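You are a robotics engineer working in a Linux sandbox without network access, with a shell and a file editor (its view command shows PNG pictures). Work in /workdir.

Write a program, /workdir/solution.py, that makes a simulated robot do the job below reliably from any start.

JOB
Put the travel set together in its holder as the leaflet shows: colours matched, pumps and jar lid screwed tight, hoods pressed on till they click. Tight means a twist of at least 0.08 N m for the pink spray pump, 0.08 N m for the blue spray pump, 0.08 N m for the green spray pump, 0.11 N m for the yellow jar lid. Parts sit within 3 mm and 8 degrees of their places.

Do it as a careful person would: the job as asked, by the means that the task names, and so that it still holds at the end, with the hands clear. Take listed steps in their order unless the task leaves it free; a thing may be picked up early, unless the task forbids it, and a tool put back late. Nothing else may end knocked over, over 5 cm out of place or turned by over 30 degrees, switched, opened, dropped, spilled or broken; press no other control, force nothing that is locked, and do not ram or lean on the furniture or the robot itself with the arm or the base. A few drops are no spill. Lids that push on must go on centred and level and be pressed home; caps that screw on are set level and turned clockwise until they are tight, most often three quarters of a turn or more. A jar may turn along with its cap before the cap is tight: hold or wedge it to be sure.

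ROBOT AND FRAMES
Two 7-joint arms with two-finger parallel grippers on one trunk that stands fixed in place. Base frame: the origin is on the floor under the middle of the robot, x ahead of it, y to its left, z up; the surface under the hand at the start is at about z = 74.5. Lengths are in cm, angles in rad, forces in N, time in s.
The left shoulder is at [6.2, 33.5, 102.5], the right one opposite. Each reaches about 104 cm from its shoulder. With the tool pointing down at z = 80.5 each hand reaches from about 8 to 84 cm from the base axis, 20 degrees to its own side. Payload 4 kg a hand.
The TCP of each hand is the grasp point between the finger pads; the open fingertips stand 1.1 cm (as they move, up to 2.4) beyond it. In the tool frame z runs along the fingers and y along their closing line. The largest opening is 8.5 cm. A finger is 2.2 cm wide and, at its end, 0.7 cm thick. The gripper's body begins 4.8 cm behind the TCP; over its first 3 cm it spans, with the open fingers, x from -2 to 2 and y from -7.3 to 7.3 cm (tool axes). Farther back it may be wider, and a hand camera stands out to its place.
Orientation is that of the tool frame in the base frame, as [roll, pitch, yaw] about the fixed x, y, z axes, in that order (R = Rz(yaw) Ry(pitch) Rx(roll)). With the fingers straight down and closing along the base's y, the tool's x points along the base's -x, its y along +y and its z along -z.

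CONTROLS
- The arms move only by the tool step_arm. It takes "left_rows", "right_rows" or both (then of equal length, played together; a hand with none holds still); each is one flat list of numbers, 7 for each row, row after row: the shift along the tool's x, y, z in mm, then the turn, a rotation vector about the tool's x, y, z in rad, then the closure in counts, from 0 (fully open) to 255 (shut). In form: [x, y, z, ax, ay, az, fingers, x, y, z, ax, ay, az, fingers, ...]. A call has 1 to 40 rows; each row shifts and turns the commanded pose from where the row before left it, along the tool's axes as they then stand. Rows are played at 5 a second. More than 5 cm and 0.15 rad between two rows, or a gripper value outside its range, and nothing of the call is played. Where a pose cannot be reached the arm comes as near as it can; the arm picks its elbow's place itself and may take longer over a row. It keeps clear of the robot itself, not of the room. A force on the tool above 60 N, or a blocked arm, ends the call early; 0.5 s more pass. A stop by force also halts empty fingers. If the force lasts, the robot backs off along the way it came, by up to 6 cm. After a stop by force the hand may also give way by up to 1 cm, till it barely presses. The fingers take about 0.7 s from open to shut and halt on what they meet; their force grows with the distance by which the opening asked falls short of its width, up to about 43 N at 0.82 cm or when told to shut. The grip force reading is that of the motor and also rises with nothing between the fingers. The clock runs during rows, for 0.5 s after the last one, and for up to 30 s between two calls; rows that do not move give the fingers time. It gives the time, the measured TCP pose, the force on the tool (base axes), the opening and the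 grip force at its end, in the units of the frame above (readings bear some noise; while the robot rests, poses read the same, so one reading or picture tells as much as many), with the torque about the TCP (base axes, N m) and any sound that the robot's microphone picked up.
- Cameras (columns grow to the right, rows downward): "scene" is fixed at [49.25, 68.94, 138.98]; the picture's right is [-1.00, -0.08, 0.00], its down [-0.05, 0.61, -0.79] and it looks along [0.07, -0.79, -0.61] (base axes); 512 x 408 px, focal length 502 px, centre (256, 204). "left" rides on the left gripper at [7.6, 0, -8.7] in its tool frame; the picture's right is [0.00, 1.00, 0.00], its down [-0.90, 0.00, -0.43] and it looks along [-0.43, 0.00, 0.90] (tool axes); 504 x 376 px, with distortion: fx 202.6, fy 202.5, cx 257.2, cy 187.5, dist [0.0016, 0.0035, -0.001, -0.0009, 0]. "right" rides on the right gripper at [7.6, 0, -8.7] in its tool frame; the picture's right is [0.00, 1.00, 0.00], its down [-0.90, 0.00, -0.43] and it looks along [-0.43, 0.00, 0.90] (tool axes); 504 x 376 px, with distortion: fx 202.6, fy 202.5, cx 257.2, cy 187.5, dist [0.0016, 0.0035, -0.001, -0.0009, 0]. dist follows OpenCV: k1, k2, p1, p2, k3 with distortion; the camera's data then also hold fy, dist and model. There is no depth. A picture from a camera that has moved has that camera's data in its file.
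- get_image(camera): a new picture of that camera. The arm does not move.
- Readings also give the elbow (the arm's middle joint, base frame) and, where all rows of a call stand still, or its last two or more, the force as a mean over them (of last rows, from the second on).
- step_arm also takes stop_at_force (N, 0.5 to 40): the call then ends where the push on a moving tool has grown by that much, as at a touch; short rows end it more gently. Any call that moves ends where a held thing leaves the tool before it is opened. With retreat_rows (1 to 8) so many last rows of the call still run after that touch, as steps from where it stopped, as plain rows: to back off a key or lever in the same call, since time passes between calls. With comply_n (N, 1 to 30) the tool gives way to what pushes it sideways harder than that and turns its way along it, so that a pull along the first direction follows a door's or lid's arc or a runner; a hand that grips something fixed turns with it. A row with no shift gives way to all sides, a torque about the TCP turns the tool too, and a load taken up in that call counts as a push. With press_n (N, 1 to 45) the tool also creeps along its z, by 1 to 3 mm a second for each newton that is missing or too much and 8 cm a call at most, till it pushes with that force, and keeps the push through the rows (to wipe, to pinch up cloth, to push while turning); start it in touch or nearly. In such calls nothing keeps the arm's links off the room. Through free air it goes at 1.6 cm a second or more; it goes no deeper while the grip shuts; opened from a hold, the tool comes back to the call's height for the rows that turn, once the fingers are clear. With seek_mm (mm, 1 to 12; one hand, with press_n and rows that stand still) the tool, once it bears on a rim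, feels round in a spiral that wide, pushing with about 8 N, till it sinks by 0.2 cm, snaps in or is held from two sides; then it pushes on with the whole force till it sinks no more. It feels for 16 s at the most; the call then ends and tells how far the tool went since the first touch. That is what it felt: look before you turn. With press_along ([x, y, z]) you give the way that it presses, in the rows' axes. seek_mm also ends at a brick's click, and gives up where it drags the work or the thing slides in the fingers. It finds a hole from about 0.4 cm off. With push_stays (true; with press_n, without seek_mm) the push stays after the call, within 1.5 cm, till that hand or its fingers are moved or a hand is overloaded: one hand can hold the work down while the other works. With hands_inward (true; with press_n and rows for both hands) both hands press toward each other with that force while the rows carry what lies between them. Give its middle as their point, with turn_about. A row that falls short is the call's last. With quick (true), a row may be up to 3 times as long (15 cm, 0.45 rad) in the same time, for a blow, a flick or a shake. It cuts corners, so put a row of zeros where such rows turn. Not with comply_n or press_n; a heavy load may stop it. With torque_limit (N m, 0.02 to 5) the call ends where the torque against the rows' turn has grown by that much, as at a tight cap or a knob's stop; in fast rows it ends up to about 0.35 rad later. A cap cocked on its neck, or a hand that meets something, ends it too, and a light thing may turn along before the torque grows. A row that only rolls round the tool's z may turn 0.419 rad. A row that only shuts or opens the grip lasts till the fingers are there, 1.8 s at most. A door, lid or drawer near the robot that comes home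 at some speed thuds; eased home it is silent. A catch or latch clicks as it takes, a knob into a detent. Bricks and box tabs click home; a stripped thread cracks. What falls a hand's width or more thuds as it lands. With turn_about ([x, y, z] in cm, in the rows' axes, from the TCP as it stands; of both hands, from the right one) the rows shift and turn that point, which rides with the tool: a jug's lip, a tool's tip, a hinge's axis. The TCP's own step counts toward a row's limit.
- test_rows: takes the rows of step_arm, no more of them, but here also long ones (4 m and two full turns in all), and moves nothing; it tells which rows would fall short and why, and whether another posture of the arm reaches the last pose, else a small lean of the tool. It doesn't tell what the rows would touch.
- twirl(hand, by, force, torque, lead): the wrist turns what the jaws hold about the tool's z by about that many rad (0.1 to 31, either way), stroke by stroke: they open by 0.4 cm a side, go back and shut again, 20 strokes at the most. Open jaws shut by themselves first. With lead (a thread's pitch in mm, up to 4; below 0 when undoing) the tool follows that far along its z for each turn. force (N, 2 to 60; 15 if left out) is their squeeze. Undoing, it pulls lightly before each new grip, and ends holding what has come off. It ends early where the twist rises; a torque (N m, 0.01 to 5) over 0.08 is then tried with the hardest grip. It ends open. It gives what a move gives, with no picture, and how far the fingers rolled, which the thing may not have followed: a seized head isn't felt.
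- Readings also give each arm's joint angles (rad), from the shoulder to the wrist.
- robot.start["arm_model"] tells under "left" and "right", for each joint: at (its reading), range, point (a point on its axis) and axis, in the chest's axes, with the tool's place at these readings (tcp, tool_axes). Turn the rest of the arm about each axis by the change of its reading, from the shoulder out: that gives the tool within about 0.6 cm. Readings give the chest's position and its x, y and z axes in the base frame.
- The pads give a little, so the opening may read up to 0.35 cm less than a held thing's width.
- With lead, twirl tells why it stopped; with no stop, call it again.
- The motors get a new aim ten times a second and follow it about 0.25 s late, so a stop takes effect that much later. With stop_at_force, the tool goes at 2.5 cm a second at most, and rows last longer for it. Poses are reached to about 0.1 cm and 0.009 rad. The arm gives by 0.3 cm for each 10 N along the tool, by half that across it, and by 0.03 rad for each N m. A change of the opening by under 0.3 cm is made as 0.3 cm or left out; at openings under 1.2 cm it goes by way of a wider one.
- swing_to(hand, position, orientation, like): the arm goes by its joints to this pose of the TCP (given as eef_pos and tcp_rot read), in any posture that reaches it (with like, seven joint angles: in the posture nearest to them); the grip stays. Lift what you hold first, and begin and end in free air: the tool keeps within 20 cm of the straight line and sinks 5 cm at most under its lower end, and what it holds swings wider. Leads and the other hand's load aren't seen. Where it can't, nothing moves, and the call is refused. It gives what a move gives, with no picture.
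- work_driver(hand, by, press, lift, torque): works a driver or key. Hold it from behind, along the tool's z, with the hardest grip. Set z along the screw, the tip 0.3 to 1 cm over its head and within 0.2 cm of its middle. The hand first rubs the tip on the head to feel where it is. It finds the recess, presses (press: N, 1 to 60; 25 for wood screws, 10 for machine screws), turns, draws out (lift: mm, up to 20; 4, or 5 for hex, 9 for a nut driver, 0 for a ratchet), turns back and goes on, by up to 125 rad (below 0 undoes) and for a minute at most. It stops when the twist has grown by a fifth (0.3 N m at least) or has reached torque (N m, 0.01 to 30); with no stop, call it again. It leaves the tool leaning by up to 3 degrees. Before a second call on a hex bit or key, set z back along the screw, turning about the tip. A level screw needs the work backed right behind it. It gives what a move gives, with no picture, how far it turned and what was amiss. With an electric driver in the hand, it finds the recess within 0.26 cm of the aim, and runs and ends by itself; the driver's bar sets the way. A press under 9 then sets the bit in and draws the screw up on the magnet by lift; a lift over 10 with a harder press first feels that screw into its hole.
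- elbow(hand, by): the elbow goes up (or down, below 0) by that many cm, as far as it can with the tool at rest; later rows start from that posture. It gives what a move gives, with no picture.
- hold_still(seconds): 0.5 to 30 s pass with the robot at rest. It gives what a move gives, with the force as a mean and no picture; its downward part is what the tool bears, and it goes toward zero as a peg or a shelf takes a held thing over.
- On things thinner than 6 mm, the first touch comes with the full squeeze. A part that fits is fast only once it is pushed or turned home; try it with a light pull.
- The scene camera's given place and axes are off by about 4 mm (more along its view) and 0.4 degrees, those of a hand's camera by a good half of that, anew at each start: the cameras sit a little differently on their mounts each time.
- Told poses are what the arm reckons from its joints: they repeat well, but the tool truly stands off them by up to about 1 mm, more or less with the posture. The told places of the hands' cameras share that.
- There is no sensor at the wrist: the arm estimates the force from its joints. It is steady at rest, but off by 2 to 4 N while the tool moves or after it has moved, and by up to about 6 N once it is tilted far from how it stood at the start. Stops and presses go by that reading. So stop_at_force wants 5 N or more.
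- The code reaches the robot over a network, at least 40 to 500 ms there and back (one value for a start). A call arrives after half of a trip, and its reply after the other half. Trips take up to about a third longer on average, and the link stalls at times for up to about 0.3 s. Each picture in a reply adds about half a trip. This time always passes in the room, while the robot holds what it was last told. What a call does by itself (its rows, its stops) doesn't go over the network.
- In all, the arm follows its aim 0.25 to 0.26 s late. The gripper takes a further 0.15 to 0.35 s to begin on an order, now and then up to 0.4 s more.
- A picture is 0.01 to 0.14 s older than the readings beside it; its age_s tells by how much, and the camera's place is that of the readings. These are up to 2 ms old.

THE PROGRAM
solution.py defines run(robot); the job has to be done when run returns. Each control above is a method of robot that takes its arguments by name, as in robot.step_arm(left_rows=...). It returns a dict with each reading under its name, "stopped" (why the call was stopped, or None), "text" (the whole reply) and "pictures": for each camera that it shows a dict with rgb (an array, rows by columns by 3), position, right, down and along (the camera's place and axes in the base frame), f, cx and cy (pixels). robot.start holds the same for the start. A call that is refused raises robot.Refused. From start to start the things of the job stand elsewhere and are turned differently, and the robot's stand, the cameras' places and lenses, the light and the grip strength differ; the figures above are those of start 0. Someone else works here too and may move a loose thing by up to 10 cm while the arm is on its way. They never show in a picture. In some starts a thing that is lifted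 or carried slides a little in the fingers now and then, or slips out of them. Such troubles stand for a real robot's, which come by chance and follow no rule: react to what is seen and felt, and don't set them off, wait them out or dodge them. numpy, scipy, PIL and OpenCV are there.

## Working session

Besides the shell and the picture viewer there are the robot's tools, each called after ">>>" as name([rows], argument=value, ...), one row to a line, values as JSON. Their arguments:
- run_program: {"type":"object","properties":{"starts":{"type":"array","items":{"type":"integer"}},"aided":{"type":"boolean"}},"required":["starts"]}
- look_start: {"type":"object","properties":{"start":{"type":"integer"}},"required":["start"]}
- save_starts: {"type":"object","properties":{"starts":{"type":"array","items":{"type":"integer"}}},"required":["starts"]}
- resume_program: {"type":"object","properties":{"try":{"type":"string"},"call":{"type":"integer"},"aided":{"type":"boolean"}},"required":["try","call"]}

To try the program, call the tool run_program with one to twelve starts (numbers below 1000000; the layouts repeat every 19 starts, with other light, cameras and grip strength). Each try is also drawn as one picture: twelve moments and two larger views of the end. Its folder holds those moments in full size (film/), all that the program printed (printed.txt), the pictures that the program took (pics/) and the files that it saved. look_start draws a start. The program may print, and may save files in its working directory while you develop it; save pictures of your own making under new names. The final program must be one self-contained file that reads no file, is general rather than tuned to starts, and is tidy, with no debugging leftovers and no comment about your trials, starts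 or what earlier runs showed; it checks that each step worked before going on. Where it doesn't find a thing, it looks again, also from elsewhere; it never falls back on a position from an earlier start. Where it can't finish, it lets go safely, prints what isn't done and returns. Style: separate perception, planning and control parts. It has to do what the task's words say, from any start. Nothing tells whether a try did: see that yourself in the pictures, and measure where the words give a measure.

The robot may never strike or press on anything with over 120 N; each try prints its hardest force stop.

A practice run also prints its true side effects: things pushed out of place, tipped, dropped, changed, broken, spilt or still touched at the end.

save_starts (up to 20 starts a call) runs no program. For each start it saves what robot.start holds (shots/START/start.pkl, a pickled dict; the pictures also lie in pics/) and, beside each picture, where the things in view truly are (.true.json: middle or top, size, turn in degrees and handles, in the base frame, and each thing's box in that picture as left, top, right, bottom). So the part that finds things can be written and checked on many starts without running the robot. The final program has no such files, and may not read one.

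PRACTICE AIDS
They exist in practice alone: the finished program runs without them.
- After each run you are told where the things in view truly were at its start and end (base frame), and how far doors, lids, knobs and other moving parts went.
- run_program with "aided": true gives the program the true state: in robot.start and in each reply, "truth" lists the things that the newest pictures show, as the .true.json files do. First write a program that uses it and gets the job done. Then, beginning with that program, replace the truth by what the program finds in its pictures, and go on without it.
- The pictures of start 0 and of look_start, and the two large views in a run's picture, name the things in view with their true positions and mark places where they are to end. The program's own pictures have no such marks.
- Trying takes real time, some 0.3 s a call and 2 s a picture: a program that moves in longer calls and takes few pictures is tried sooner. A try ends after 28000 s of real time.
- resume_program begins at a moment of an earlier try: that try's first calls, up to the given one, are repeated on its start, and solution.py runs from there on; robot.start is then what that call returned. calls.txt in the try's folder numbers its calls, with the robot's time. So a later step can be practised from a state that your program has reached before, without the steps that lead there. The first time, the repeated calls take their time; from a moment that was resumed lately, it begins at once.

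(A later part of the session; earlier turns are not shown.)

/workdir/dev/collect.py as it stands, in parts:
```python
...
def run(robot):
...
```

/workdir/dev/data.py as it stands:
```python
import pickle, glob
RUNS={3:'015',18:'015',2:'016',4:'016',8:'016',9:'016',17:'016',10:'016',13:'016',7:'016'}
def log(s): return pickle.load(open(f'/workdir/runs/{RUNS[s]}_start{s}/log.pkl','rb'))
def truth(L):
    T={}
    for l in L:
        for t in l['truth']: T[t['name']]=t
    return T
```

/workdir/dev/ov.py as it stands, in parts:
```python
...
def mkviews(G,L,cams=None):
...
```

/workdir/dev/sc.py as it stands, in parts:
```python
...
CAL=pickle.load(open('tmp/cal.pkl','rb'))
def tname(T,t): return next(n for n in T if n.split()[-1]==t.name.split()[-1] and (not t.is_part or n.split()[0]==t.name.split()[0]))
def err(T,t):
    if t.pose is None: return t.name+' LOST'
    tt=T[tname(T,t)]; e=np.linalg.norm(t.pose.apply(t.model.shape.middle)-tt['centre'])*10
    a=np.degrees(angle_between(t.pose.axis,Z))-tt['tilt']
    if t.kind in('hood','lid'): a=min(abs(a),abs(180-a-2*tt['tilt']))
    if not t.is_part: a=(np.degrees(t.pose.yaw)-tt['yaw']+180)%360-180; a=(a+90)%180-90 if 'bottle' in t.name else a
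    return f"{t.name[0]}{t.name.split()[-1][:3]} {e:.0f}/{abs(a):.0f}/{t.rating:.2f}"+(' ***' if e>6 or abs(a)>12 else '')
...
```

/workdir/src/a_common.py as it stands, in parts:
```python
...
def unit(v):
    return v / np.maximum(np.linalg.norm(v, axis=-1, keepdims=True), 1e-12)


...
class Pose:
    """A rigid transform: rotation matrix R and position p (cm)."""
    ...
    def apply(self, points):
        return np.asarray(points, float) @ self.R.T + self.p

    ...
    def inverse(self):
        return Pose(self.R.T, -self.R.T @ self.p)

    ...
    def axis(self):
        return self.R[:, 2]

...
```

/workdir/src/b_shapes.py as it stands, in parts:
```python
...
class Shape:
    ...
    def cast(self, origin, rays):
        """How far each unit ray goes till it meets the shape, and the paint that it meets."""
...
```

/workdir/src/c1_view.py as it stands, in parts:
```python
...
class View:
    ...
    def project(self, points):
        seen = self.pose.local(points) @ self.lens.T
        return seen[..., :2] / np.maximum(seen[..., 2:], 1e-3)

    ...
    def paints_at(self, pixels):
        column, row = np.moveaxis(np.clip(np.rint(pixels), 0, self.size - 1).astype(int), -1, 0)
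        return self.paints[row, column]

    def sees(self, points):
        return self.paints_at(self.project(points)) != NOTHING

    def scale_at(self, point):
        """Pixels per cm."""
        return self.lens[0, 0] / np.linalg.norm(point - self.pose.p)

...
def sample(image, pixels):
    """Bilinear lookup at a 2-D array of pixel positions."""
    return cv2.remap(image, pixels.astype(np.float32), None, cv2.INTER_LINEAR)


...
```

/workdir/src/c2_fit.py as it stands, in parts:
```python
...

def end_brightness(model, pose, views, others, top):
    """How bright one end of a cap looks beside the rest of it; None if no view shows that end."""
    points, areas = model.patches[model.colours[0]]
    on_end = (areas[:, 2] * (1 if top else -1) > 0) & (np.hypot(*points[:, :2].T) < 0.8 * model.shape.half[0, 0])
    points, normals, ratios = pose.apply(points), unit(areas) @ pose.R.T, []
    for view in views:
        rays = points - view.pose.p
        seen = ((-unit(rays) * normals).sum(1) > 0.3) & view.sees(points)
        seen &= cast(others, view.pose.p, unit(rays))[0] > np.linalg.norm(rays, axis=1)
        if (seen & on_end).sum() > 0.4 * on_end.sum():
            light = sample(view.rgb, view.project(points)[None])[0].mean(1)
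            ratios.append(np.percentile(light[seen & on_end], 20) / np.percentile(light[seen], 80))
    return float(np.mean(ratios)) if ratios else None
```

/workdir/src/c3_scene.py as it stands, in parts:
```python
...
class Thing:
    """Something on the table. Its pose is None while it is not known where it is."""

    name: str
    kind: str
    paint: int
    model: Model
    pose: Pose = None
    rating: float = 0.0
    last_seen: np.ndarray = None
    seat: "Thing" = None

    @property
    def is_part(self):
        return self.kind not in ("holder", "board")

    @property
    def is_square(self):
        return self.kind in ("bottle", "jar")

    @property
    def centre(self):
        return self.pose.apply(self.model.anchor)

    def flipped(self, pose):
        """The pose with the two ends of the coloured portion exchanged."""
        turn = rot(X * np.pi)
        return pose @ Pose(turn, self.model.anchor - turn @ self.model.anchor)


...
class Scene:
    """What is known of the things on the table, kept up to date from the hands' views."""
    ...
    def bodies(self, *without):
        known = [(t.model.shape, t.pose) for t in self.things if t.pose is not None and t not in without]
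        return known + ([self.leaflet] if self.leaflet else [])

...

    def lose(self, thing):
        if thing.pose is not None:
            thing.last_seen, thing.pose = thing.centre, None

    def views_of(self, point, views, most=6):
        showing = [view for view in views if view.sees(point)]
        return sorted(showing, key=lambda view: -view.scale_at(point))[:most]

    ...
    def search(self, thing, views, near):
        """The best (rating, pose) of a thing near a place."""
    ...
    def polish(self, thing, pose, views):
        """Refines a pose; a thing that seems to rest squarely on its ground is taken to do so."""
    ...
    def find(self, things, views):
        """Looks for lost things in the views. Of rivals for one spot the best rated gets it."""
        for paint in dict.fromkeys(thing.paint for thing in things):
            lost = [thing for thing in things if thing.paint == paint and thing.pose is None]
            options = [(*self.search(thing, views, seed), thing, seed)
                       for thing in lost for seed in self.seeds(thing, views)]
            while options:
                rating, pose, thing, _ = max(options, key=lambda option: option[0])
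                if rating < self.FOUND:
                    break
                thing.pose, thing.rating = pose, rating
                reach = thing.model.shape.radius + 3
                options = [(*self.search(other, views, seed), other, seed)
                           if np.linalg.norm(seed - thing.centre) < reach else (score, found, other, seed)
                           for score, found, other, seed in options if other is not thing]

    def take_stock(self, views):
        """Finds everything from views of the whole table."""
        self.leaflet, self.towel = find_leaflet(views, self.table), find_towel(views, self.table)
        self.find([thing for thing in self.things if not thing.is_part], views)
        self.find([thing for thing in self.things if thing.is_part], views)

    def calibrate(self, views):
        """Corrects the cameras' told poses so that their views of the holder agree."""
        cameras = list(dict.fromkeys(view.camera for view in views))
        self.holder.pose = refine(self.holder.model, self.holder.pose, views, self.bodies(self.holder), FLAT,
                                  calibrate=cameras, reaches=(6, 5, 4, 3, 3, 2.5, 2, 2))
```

```bash
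cd /workdir && python3 - <<'E'
p='/workdir/src/c2_fit.py'; s=open(p).read()
a=s.index("def end_brightness")
s=s[:a]+'''def facing_points(points, normals, view, others):
    """Which surface points a view shows, and not too slantwise."""
    rays = points - view.pose.p
    seen = ((-unit(rays) * normals).sum(1) > 0.3) & view.sees(points)
    return seen & (cast(others, view.pose.p, unit(rays))[0] > np.linalg.norm(rays, axis=1) - 0.1)


def presence(model, pose, views, others):
    """How many pixels of its colours a thing should fill in the views, and the share that it does."""
    expected = matched = 0.0
    for view, paint in itertools.product(views, model.colours):
        points, areas = pose.apply(model.patches[paint][0]), model.patches[paint][1] @ pose.R.T
        seen = facing_points(points, unit(areas), view, others + [(model.shape, pose)])
        pixels = (unit(view.pose.p - points) * areas).sum(1) * seen * view.scale_at(pose.p) ** 2
        met = view.paints_at(view.project(points))
        expected += pixels[met != BLACK].sum()
        matched += pixels[(met == paint) | (paint == YELLOW) & (met == WOOD) & (model.opening > 0)].sum()
    return expected, matched / max(expected, 1.0)


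def end_brightness(model, pose, views, others, top):
    """How bright one end of a cap looks beside the rest of it; None if no view shows that end."""
    points, areas = model.patches[model.colours[0]]
    on_end = (areas[:, 2] * (1 if top else -1) > 0) & (np.hypot(*points[:, :2].T) < 0.85 * model.shape.high[0])
    points, normals, ratios = pose.apply(points), unit(areas) @ pose.R.T, []
    for view in views:
        seen = facing_points(points, normals, view, others)
        if (seen & on_end).sum() > 0.4 * on_end.sum():
            light = sample(view.rgb, view.project(points)[None])[0].mean(1)
            ratios.append(np.percentile(light[seen & on_end], 15) / np.percentile(light[seen], 75))
    return float(np.mean(ratios)) if ratios else None
'''
open(p,'w').write(s)
p='/workdir/src/c3_scene.py'; s=open(p).read()
s=s.replace("if rating < self.FOUND:","if rating < self.FOUND - 0.25 * (thing.kind == \"board\"):")
s=s.replace("                thing.pose, thing.rating = pose, rating\n","                self.put(thing, pose)\n                thing.rating = rating\n")
s=s.replace('''    def lose(self, thing):
        if thing.pose is not None:
            thing.last_seen, thing.pose = thing.centre, None
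''','''    def put(self, thing, pose):
        """Records a thing's pose (None: unknown). What is seated on it goes along."""
        thing.pose = pose
        if pose is not None:
            thing.last_seen = thing.centre
        for rider in self.things:
            if rider.seat is thing:
                self.put(rider, pose and pose @ rider.in_seat)

    def seat(self, thing, seat, pose):
        """Records that a thing sits on another at this pose, or with None for a seat that it is loose."""
        thing.seat, thing.in_seat = seat, seat and seat.pose.inverse() @ pose
        self.put(thing, pose)
''')
s=s.replace('''    seat: "Thing" = None
''','''    seat: "Thing" = None
    in_seat: Pose = None
    fastened: bool = False
''')
s=s.replace("if thing.paint == paint and thing.pose is None]","if thing.paint == paint and thing.pose is None and not thing.seat]")
s=s.replace('''    def calibrate(self''','''    def review(self, views):
        """Checks the loose things that close views show, and looks in them for the lost ones."""
        for thing in self.things:
            if thing.pose is None or thing.seat or thing.kind == "board":
                continue
            close = [view for view in self.views_of(thing.centre, views) if view.scale_at(thing.centre) > 5.5]
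            expected, share = presence(thing.model, thing.pose, close, self.bodies(thing))
            if len(close) > 1 and expected > 150:
                rating, pose = self.polish(thing, thing.pose, close) if share > 0.4 else (0.0, None)
                self.put(thing, pose if rating > self.FOUND else None)
        self.find(self.things, views)

    def pinpoint(self, thing, views):
        """Fits a loose part afresh in views taken around it. Tells whether it is there."""
        near = thing.centre
        rating, pose = max(self.polish(thing, thing.pose, views), self.search(thing, views, near),
                           key=lambda result: result[0])
        self.put(thing, None)
        for rival in self.things:
            if rival.paint == thing.paint and rival.is_part and not rival.seat and rival is not thing:
                rival_rating, rival_pose = self.search(rival, views, near)
                if rival_rating > max(rating + 0.1, self.FOUND) and (
                        pose is None or np.linalg.norm(rival_pose.apply(rival.model.anchor) - near) < 1.2):
                    self.put(rival, rival_pose)
                    return False
        if rating > self.FOUND:
            self.put(thing, self.open_end_down(thing, pose, views) if thing.kind in ("hood", "lid") else pose)
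            thing.rating = rating
        return thing.pose is not None

    def open_end_down(self, thing, pose, views):
        """Of a cap's two poses with the same outline, the one whose open end is the dark one."""
        pose = pose if pose.axis[2] > 0 else thing.flipped(pose)
        bottom, top = (end_brightness(thing.model, pose, views, self.bodies(thing), end) for end in (False, True))
        thing.ends = (bottom, top)
        limit = 0.62 if pose.axis[2] > 0.7 else 0.45
        return thing.flipped(pose) if (limit if top is None else top) < (bottom or limit) else pose

    def calibrate(self''')
open(p,'w').write(s)
E
cat > /tmp/b.py <<'E'
exec(open('/tmp/sc.py').read().split("if __name__")[0])
import cProfile,pstats
def go():
  for s in RUNS:
    L=log(s); T=truth(L); V,cams=mkviews(G,L)
    for h in cams: cams[h].correction=Pose(*CAL[s,h])
    S=Scene(); S.take_stock(V[:8]); out=[]
    for t in S.things:
        if not t.is_part: continue
        vs=[v for v in V if v.tag==tname(T,t)]
        S.review(vs)
        if t.pose is None: out.append(t.name+' lost in review'); continue
        S.pinpoint(t,vs); out.append(err(T,t)+(' '+str([e and round(e,2) for e in t.ends]) if hasattr(t,'ends') else ''))
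    print(s,' | '.join(out),[t.name for t in S.things if t.pose is None])
    pickle.dump(([(t.pose and (t.pose.R,t.pose.p)) for t in S.things],[b and (list(zip(b[0].round,b[0].centre,b[0].half,b[0].paint)),b[1].R,b[1].p) for b in(S.leaflet,S.towel)]),open(f'tmp/scene{s}.pkl','wb'))
cProfile.run('go()','/tmp/prof'); pstats.Stats('/tmp/prof').sort_stats('cumtime').print_stats(22)
E
python3 /tmp/b.py | cut -c1-330 | grep -v '^$'
```

```text
3 pbot 0/0/1.34 | bbot 0/0/1.33 | gbot 1/0/1.43 | yjar 1/0/1.53 | ppum 0/0/1.78 | bpum 1/0/1.60 | gpum 1/0/1.46 | phoo 0/1/1.72 [None, 0.98] | bhoo 1/0/1.70 [0.55, 0.11] | ghoo 1/0/1.61 [None, 0.96] | ylid 1/1/1.69 [None, 0.88] []
18 pbot 1/0/1.49 | bbot 2/0/1.60 | gbot 2/0/1.31 | yjar 2/0/1.34 | ppum 2/1/1.46 | bpum 2/0/1.59 | gpum 2/0/1.61 | phoo 2/1/1.66 [0.23, 0.57] | bhoo 1/0/1.44 [None, 0.95] | ghoo 1/0/1.59 [None, 0.96] | ylid 2/1/1.79 [None, 0.94] []
2 pbot 1/0/1.58 | bbot 1/0/1.38 | gbot 1/0/1.45 | yjar 1/0/1.68 | ppum 2/0/1.49 | bpum 2/0/1.44 | gpum 1/0/1.45 | phoo 1/0/1.59 [None, 0.96] | bhoo 1/0/1.53 [None, 0.91] | ghoo 3/0/1.07 [0.66, None] | ylid 1/2/1.74 [None, 0.91] []
4 pbot 1/0/1.40 | bbot 1/0/1.44 | gbot 1/0/1.70 | yjar 1/0/1.72 | ppum 2/2/1.48 | bpum 1/0/1.65 | gpum 1/0/1.61 | phoo 1/0/1.60 [0.62, 0.2] | bhoo 1/0/1.55 [None, 0.94] | ghoo 1/0/1.57 [None, 0.96] | ylid 1/1/1.76 [None, 0.91] []
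8 pbot 1/0/1.63 | bbot 1/0/1.60 | gbot 1/0/1.46 | yjar 1/0/1.63 | ppum 1/0/1.50 | bpum 1/0/1.52 | gpum 1/0/1.48 | phoo 1/0/1.68 [None, 0.97] | bhoo 1/0/1.58 [None, 0.93] | ghoo 2/0/1.59 [None, 0.96] | ylid 1/0/1.82 [None, 0.86] []
9 pbot 1/0/1.37 | bbot 1/0/1.58 | gbot 1/0/1.57 | yjar 1/0/1.52 | ppum 2/0/1.78 | bpum 2/0/1.44 | gpum 1/0/1.65 | phoo 2/0/1.57 [None, 0.92] | bhoo 2/0/1.69 [None, 0.96] | ghoo 2/1/1.63 [0.6, None] | ylid 1/0/1.78 [None, 0.9] []
17 pbot 0/0/1.41 | bbot 1/0/1.25 | gbot 1/0/1.45 | yjar 1/0/1.33 | ppum 1/0/1.62 | bpum 2/2/1.59 | gpum 2/0/1.35 | phoo 1/0/1.67 [None, 0.95] | bhoo 1/0/1.56 [None, 0.96] | ghoo 2/0/1.65 [None, 0.94] | ylid 1/0/1.77 [None, 0.94] []
10 pbot 1/0/1.25 | bbot 1/0/1.18 | gbot 1/0/1.45 | yjar 1/0/1.45 | ppum 0/0/1.39 | bpum 1/0/1.53 | gpum 1/2/1.45 | phoo 1/0/1.56 [None, 0.9] | bhoo 1/0/1.63 [None, 0.93] | ghoo 1/1/1.54 [0.15, 0.66] | ylid 2/0/1.73 [None, 0.86] []
13 pbot 1/0/1.55 | bbot 1/0/1.34 | gbot 1/0/1.37 | yjar 1/0/1.68 | ppum 1/0/1.62 | bpum 2/0/1.43 | gpum 1/0/1.24 | phoo 2/0/1.68 [None, 0.97] | bhoo 1/0/1.49 [None, 0.98] | ghoo 2/0/1.56 [None, 0.97] | ylid 1/0/1.73 [None, 0.95] []
7 pbot 0/0/1.50 | bbot 0/0/1.52 | gbot 1/0/1.30 | yjar 1/0/1.57 | ppum 2/2/1.56 | bpum 2/0/1.36 | gpum 2/2/1.80 | phoo 1/0/1.70 [None, 0.98] | bhoo 1/0/1.67 [None, 0.98] | ghoo 1/0/1.61 [None, 0.94] | ylid 1/0/1.83 [None, 0.93] []
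Fri Jan  1 04:02:17 2027    /tmp/prof
         175675597 function calls (175675587 primitive calls) in 445.798 seconds
   Ordered by: cumulative time
   List reduced from 428 to 22 due to restriction <22>
   ncalls  tottime  percall  cumtime  percall filename:lineno(function)
        1    0.000    0.000  445.798  445.798 {built-in method builtins.exec}
        1    0.002    0.002  445.798  445.798 <string>:1(<module>)
        1    0.018    0.018  445.795  445.795 /tmp/b.py:3(go)
     1018    0.069    0.000  369.505    0.363 /workdir/src/c3_scene.py:207(search)
       10    0.000    0.000  278.773   27.877 /workdir/src/c3_scene.py:277(take_stock)
      130    0.064    0.000  276.799    2.129 /workdir/src/c3_scene.py:260(find)
     3921    0.069    0.000  271.255    0.069 /workdir/src/c3_scene.py:231(polish)
   108647    0.797    0.000  244.541    0.002 /workdir/src/c2_fit.py:107(__init__)
     5154    1.467    0.000  231.770    0.045 /workdir/src/c2_fit.py:198(refine)
   108647    9.985    0.000  188.700    0.002 /workdir/src/c2_fit.py:114(predict)
   337620   30.316    0.000  149.897    0.000 /workdir/src/c1_view.py:121(cast)
     1018    3.906    0.004  121.634    0.119 /workdir/src/c2_fit.py:80(climb)
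    50900   16.519    0.000  116.682    0.002 /workdir/src/c2_fit.py:59(__call__)
    49882    0.394    0.000  116.667    0.002 /workdir/src/c2_fit.py:85(rate)
      110    0.025    0.000  113.113    1.028 /workdir/src/c3_scene.py:295(pinpoint)
   798987   43.013    0.000   96.773    0.000 /workdir/src/b_shapes.py:40(cast)
   328700   74.469    0.000   91.962    0.000 /workdir/src/c2_fit.py:66(lookup)
   325941    0.716    0.000   89.076    0.000 /workdir/src/c2_fit.py:130(<genexpr>)
  8416284   70.980    0.000   70.980    0.000 {method 'reduce' of 'numpy.ufunc' objects}
   105796   20.593    0.000   54.920    0.001 /workdir/src/c2_fit.py:139(match)
     5154    0.039    0.000   38.658    0.008 /workdir/src/c3_scene.py:166(rate)
     5154    0.102    0.000   38.586    0.007 /workdir/src/c2_fit.py:225(edge_support)
```

```bash
cd /workdir && ls -la . src dev tmp | head -120 && cat src/a_common.py src/b_shapes.py
```

```text
.:
total 52
drwxr-xr-x  9 agent agent  4096 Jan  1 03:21 .
drwxr-xr-x 22 root  root   4096 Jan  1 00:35 ..
drwxr-xr-x  2 agent agent  4096 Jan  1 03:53 dev
drwxr-xr-x  2 agent agent  4096 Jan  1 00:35 pics
drwxr-xr-x 25 agent agent  4096 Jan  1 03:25 runs
drwxr-xr-x 21 agent agent  4096 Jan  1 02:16 shots
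-rw-r--r--  1 agent agent 11991 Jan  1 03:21 solution.py
drwxr-xr-x  2 agent agent  4096 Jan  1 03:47 src
drwxr-xr-x  3 agent agent  4096 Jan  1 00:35 start0
drwxr-xr-x  2 agent agent  4096 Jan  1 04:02 tmp

dev:
total 84
drwxr-xr-x 2 agent agent 4096 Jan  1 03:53 .
drwxr-xr-x 9 agent agent 4096 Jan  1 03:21 ..
-rw-r--r-- 1 agent agent 4441 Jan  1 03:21 arm0.py
-rw-r--r-- 1 agent agent 2951 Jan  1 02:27 base.py
-rw-r--r-- 1 agent agent 1081 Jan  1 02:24 cam.py
-rw-r--r-- 1 agent agent 1906 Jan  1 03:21 collect.py
-rw-r--r-- 1 agent agent  294 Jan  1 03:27 data.py
-rw-r--r-- 1 agent agent 2287 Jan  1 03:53 dims.py
-rw-r--r-- 1 agent agent 1152 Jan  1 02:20 e1.py
-rw-r--r-- 1 agent agent 1253 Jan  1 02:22 e2.py
-rw-r--r-- 1 agent agent 2774 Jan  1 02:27 e3.py
-rw-r--r-- 1 agent agent 1596 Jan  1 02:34 e4.py
-rw-r--r-- 1 agent agent 1021 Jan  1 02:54 e5.py
-rw-r--r-- 1 agent agent 1682 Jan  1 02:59 e6.py
-rw-r--r-- 1 agent agent 1535 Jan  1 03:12 e7.py
-rw-r--r-- 1 agent agent 2426 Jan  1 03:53 loc.py
-rwxr-xr-x 1 agent agent  110 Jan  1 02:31 mk.sh
-rw-r--r-- 1 agent agent 1629 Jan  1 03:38 ov.py
-rw-r--r-- 1 agent agent 1549 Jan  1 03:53 sc.py
-rw-r--r-- 1 agent agent  995 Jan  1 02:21 view.py

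src:
total 72
drwxr-xr-x 2 agent agent  4096 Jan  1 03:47 .
drwxr-xr-x 9 agent agent  4096 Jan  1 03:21 ..
-rw-r--r-- 1 agent agent  2274 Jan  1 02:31 a_common.py
-rw-r--r-- 1 agent agent  9083 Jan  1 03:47 b_shapes.py
-rw-r--r-- 1 agent agent  6029 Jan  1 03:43 c1_view.py
-rw-r--r-- 1 agent agent 15193 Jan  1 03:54 c2_fit.py
-rw-r--r-- 1 agent agent 16595 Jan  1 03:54 c3_scene.py
-rw-r--r-- 1 agent agent  3370 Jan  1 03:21 d1_kin.py

tmp:
total 18028
drwxr-xr-x 2 agent agent    4096 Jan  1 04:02 .
drwxr-xr-x 9 agent agent    4096 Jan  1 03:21 ..
-rw-r--r-- 1 agent agent 1313898 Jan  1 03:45 a.png
-rw-r--r-- 1 agent agent 1022497 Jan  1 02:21 b.png
-rw-r--r-- 1 agent agent 2554793 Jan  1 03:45 bottle.png
-rw-r--r-- 1 agent agent 1084338 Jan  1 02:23 c.png
-rw-r--r-- 1 agent agent    3453 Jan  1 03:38 cal.pkl
-rw-r--r-- 1 agent agent 1555834 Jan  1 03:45 hood.png
-rw-r--r-- 1 agent agent  681116 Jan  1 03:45 jar.png
-rw-r--r-- 1 agent agent  538854 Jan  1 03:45 lid.png
-rw-r--r-- 1 agent agent   10657 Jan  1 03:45 o.txt
-rw-r--r-- 1 agent agent 2244494 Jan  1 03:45 pump.png
-rw-r--r-- 1 agent agent   20242 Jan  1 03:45 res.pkl
-rw-r--r-- 1 agent agent 1430911 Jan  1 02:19 s0.png
-rw-r--r-- 1 agent agent 1822605 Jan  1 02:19 sc0.png
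-rw-r--r-- 1 agent agent 1761776 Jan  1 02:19 sc12.png
-rw-r--r-- 1 agent agent  329240 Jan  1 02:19 sc18.png
-rw-r--r-- 1 agent agent 1925503 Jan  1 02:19 sc6.png
-rw-r--r-- 1 agent agent    8300 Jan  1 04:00 scene10.pkl
-rw-r--r-- 1 agent agent   10980 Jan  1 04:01 scene13.pkl
-rw-r--r-- 1 agent agent   10980 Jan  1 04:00 scene17.pkl
-rw-r--r-- 1 agent agent    5436 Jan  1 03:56 scene18.pkl
-rw-r--r-- 1 agent agent   11508 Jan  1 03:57 scene2.pkl
-rw-r--r-- 1 agent agent   11112 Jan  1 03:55 scene3.pkl
-rw-r--r-- 1 agent agent   10848 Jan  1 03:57 scene4.pkl
-rw-r--r-- 1 agent agent   10452 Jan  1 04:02 scene7.pkl
-rw-r--r-- 1 agent agent   10452 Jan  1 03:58 scene8.pkl
-rw-r--r-- 1 agent agent    6848 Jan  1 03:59 scene9.pkl
-rw-r--r-- 1 agent agent    8582 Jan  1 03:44 seed.pkl
import itertools
from dataclasses import dataclass, field

import cv2
import numpy as np
from scipy.spatial.transform import Rotation

X, Y, Z = np.eye(3)


def unit(v):
    return v / np.maximum(np.linalg.norm(v, axis=-1, keepdims=True), 1e-12)


def rot(vector):
    """Rotation matrix of a rotation vector."""
    return cv2.Rodrigues(np.asarray(vector, float))[0]


def rotvec(matrix):
    return Rotation.from_matrix(matrix).as_rotvec()


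def angle_between(a, b):
    return float(np.arccos(np.clip(unit(a) @ unit(b), -1.0, 1.0)))


def turn_onto(a, b):
    """The smallest rotation that takes direction a to direction b."""
    axis = np.cross(a, b)
    if np.linalg.norm(axis) < 1e-9:
        axis = np.cross(a, X if abs(a[0]) < 0.9 else Y)
    return rot(unit(axis) * angle_between(a, b))


def heading(angle):
    return np.array([np.cos(angle), np.sin(angle), 0.0])


class Pose:
    """A rigid transform: rotation matrix R and position p (cm)."""

    def __init__(self, R=np.eye(3), p=(0.0, 0.0, 0.0)):
        self.R = np.array(R, float)
        self.p = np.array(p, float)

    def __matmul__(self, other):
        return Pose(self.R @ other.R, self.R @ other.p + self.p)

    def apply(self, points):
        return np.asarray(points, float) @ self.R.T + self.p

    def local(self, points):
        return (np.asarray(points, float) - self.p) @ self.R

    def inverse(self):
        return Pose(self.R.T, -self.R.T @ self.p)

    def shifted(self, by):
        return Pose(self.R, self.p + by)

    def toward(self, other, share):
        turn = rot(share * rotvec(self.R.T @ other.R))
        return Pose(self.R @ turn, self.p + share * (other.p - self.p))

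    def gap_to(self, other):
        """Distance (cm) and angle (rad) to another pose."""
        return (float(np.linalg.norm(other.p - self.p)),
                float(np.linalg.norm(rotvec(self.R.T @ other.R))))

    @property
    def axis(self):
        return self.R[:, 2]

    @property
    def yaw(self):
        return float(np.arctan2(self.R[1, 0], self.R[0, 0]))


def pointing_down(yaw, lean=0.0):
    """Tool axes with the camera's side toward yaw; a positive lean swings the fingers that way."""
    x = heading(yaw)
    return np.column_stack([x, np.cross(-Z, x), -Z]) @ rot(Y * lean)
# ======================================================================== shapes of things

NOTHING, WHITE, BLACK, HOLE, PINK, BLUE, GREEN, YELLOW, WOOD, TEAL = range(10)
COLOUR_NAMES = {PINK: "pink", BLUE: "blue", GREEN: "green", YELLOW: "yellow"}
SKIN = 0.01


def box(x, y, z, paint):
    """A box between the given pairs of bounds."""
    bounds = np.array([x, y, z], float)
    return False, bounds.mean(1), np.ptp(bounds, axis=1) / 2, paint


def drum(radius, z, paint, x=0.0, y=0.0):
    """An upright cylinder between two heights."""
    return True, (x, y, np.mean(z)), (radius, radius, np.ptp(z) / 2), paint


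def about(middle, size):
    return middle - size / 2, middle + size / 2


def side_labels(width, label, z, paint):
    faces = [about(side * width / 2, SKIN) for side in (-1, 1)]
    return ([box(face, about(0, label), z, paint) for face in faces]
            + [box(about(0, label), face, z, paint) for face in faces])


class Shape:
    """Boxes and cylinders in a thing's own frame. The flat ones are prints and holes on it."""

    def __init__(self, solids):
        self.round, self.centre, self.half, self.paint = map(np.array, zip(*solids))
        self.flat = self.half.min(1) < SKIN
        self.thin = self.round & (self.half[:, 0] < 0.3)
        self.low, self.high = (self.centre - self.half).min(0), (self.centre + self.half).max(0)
        self.middle = (self.low + self.high) / 2
        self.radius = float(np.linalg.norm(self.high - self.low) / 2)

    def cast(self, origin, rays):
        """How far each unit ray goes till it meets the shape, and the paint that it meets."""
        start, rays = origin - self.centre, np.where(np.abs(rays) < 1e-9, 1e-9, rays)[:, None]
        first, second = (-self.half - start) / rays, (self.half - start) / rays
        enter, leave = np.minimum(first, second).max(2), np.maximum(first, second).min(2)
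        if self.round.any():
            a = (rays[..., :2] ** 2).sum(2)
            b = (rays[..., :2] * start[:, :2]).sum(2)
            square = b ** 2 - a * ((start[:, :2] ** 2).sum(1) - self.half[:, 0] ** 2)
            root = np.sqrt(np.maximum(square, 0))
            enter = np.where(self.round, np.maximum(enter, (-b - root) / a), enter)
            leave = np.where(self.round, np.minimum(leave, (-b + root) / a), leave)
        depth = np.where((enter < leave) & (enter > 0), enter, np.inf)
        nearest = depth.min(1)
        return nearest, np.where(np.isfinite(nearest), self.paint[depth.argmin(1)], NOTHING)

    def distance(self, points):
        """Signed distance of points from the shape."""
        best = np.full(points.shape[:-1], np.inf)
        for i in np.flatnonzero(~self.flat):
            offset = np.abs(points - self.centre[i])
            if self.round[i]:
                offset = np.stack([np.hypot(offset[..., 0], offset[..., 1]), offset[..., 2]], -1)
            over = offset - self.half[i, 3 - offset.shape[-1]:]
            outside = np.sqrt((np.maximum(over, 0) ** 2).sum(-1))
            best = np.minimum(best, outside + np.minimum(over.max(-1), 0))
        return best

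    def surface(self, step, chosen):
        """Points on the uncovered faces of the chosen solids, with their outward areas."""
        points, areas = [], []
        for i in np.flatnonzero(chosen):
            half = self.half[i]
            for k, side in itertools.product((2,) if self.round[i] else range(3), (-1, 1)):
                spans = [[side * h] if j == k else spread(h, step) for j, h in enumerate(half)]
                face = np.array(list(itertools.product(*spans)))
                area = 4 * np.prod(np.delete(half, k))
                if self.round[i]:
                    face, area = face[np.hypot(*face[:, :2].T) < half[0]], area * np.pi / 4
                if area > 0.1:
                    points.append(self.centre[i] + face)
                    areas.append(np.tile(np.eye(3)[k] * side * area / len(face), (len(face), 1)))
            if self.round[i] and not self.flat[i]:
                ring, levels = circle(half[0], step), spread(half[2], step)
                area = 4 * np.pi * half[0] * half[2] / (len(ring) * len(levels))
                points += [self.centre[i] + ring * half[0] + Z * level for level in levels]
                areas += [ring * area] * len(levels)
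        points, areas = np.vstack(points), np.vstack(areas)
        bare = self.distance(points + 0.05 * unit(areas)) > 0
        return points[bare], areas[bare]

    def edges(self, step):
        """Points on all sharp edges, the edges' directions, and for flat solids their normal."""
        lines = []
        for is_round, centre, half in zip(self.round, self.centre, self.half):
            ends, normal = [(0,) if h < SKIN else (-h, h) for h in half], 1.0 * (half < SKIN)
            if is_round and half[0] > 0.45:
                ring = circle(half[0], step)
                lines += [(centre + ring * half[0] + Z * end, np.cross(Z, ring), normal) for end in ends[2]]
            for k in () if is_round else np.flatnonzero(half > SKIN):
                pitch = max(step, half[k] / 10)
                spans = [spread(half[k] - 0.1, pitch) if j == k else ends[j] for j in range(3)]
                lines.append((centre + np.array(list(itertools.product(*spans))), np.eye(3)[k], normal))
        return tuple(map(np.vstack, zip(*(np.broadcast_arrays(*line) for line in lines))))

    def flanks(self, eye, step):
        """Points on the lines along which the cylinders' sides turn out of sight."""
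        points = [np.empty((0, 3))]
        for i in np.flatnonzero(self.round & ~self.flat & ~self.thin):
            offset, radius = eye - self.centre[i], self.half[i, 0]
            swing = np.arccos(min(radius / max(np.hypot(*offset[:2]), 1e-6), 1.0))
            for side in (-1, 1):
                foot = self.centre[i] + radius * heading(np.arctan2(offset[1], offset[0]) + side * swing)
                points.append(foot + np.outer(spread(self.half[i, 2], step), Z))
        return np.vstack(points)


def spread(half, step):
    """Evenly spaced values that fill the range from -half to half."""
    count = max(1, round(2 * half / step))
    return ((np.arange(count) + 0.5) * 2 / count - 1) * half


def circle(radius, step):
    return np.array([heading(a) for a in spread(np.pi, min(step / radius, 0.8))])


POCKETS = {PINK: -8.6, BLUE: -3.2, GREEN: 2.2, YELLOW: 8.4}
POCKET_FLOOR = 0.5
HOLDER_TOP = 2.6
BOARD_TOP = 0.8


def holder_shape():
    solids = [box(about(0, 23.2), about(0, 6.8), (0, HOLDER_TOP), WHITE)]
    for paint, x in POCKETS.items():
        mouth = 4.3 if paint == YELLOW else 3.5
        solids += [box(about(x, mouth), about(0, mouth), about(HOLDER_TOP, SKIN), HOLE),
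                   box(about(x, 2.8), about(-2.8, 0.7), about(HOLDER_TOP, SKIN), paint),
                   box(about(x, 2.8), about(-3.4, SKIN), about(1.3, 1.2), paint)]
    return Shape(solids)


def bottle_shape(paint):
    return Shape([box(about(0, 3.2), about(0, 3.2), (0, 7.1), WHITE), drum(0.9, (7.1, 8.4), WHITE),
                  drum(0.63, about(8.4, SKIN), HOLE)] + side_labels(3.2, 2.3, (4.0, 7.0), paint))


def jar_shape(paint):
    return Shape([box(about(0, 4), about(0, 4), (0, 3.2), WHITE), drum(1.73, (3.2, 4.3), WHITE),
                  drum(1.41, about(4.3, SKIN), HOLE)] + side_labels(4, 3.1, (1.85, 3.1), paint))


def pump_shape(paint):
    return Shape([drum(1.27, (0, 1.55), paint), drum(0.86, (1.55, 2.2), paint),
                  drum(0.65, (2.2, 3.6), WHITE), drum(0.37, (-1.4, 0), WHITE),
                  drum(0.2, (-6.1, -1.4), WHITE)])


def hood_shape(paint):
    return Shape([drum(1.17, (0, 2.58), paint)])


def lid_shape(paint):
    return Shape([drum(2.07, (0, 1.3), paint)])


def board_shape():
    return Shape([box(about(0, 22), about(0, 18), (0, BOARD_TOP), WOOD)])


def rack_shape():
    return Shape([box(about(0, 21), about(0, 19), (0, BOARD_TOP), WOOD),
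                  box(about(0, 17), about(5, 3.5), (BOARD_TOP, 7.4), WOOD)]
                 + [drum(0.55, about(7.4, SKIN), HOLE, x, 5) for x in (-6, 0, 6)])


def fingertip(gap):
    """How far the fingertips stand beyond the TCP at this opening."""
    return float(np.sqrt(5.75 ** 2 - (gap / 2 - 0.57) ** 2) - 3.3)


def hand_shape(gap, fingers_only=False):
    """The gripper with its camera and wrist, in the tool frame."""
    tip, pad = fingertip(gap), gap / 2
    solids = [box(about(0, 4), about(0, min(14.6, 12.4 + gap / 2)), (-7.8, -4.8), BLACK)]
    for side in (-1, 1):
        solids += [box(about(0, 2.2), (side * pad, side * (pad + 0.8)), (tip - 3.8, tip), BLACK),
                   box(about(0, 2.2), (side * pad, side * (pad + 1.45)), (tip - 3.8, tip - 1.6), BLACK),
                   box(about(0, 3.9), (side * pad, side * (pad + 3.05)), (-5.5, tip - 3.6), BLACK)]
    if not fingers_only:
        solids += [drum(4.3, (-14, -6.3), BLACK), drum(4.8, (-30, -14), BLACK),
                   box((3, 9.6), about(0, 4.4), (-12.5, -8), BLACK),
                   box((-7, -3), about(0, 4), (-13.5, -8.5), BLACK)]
    return Shape(solids)
```

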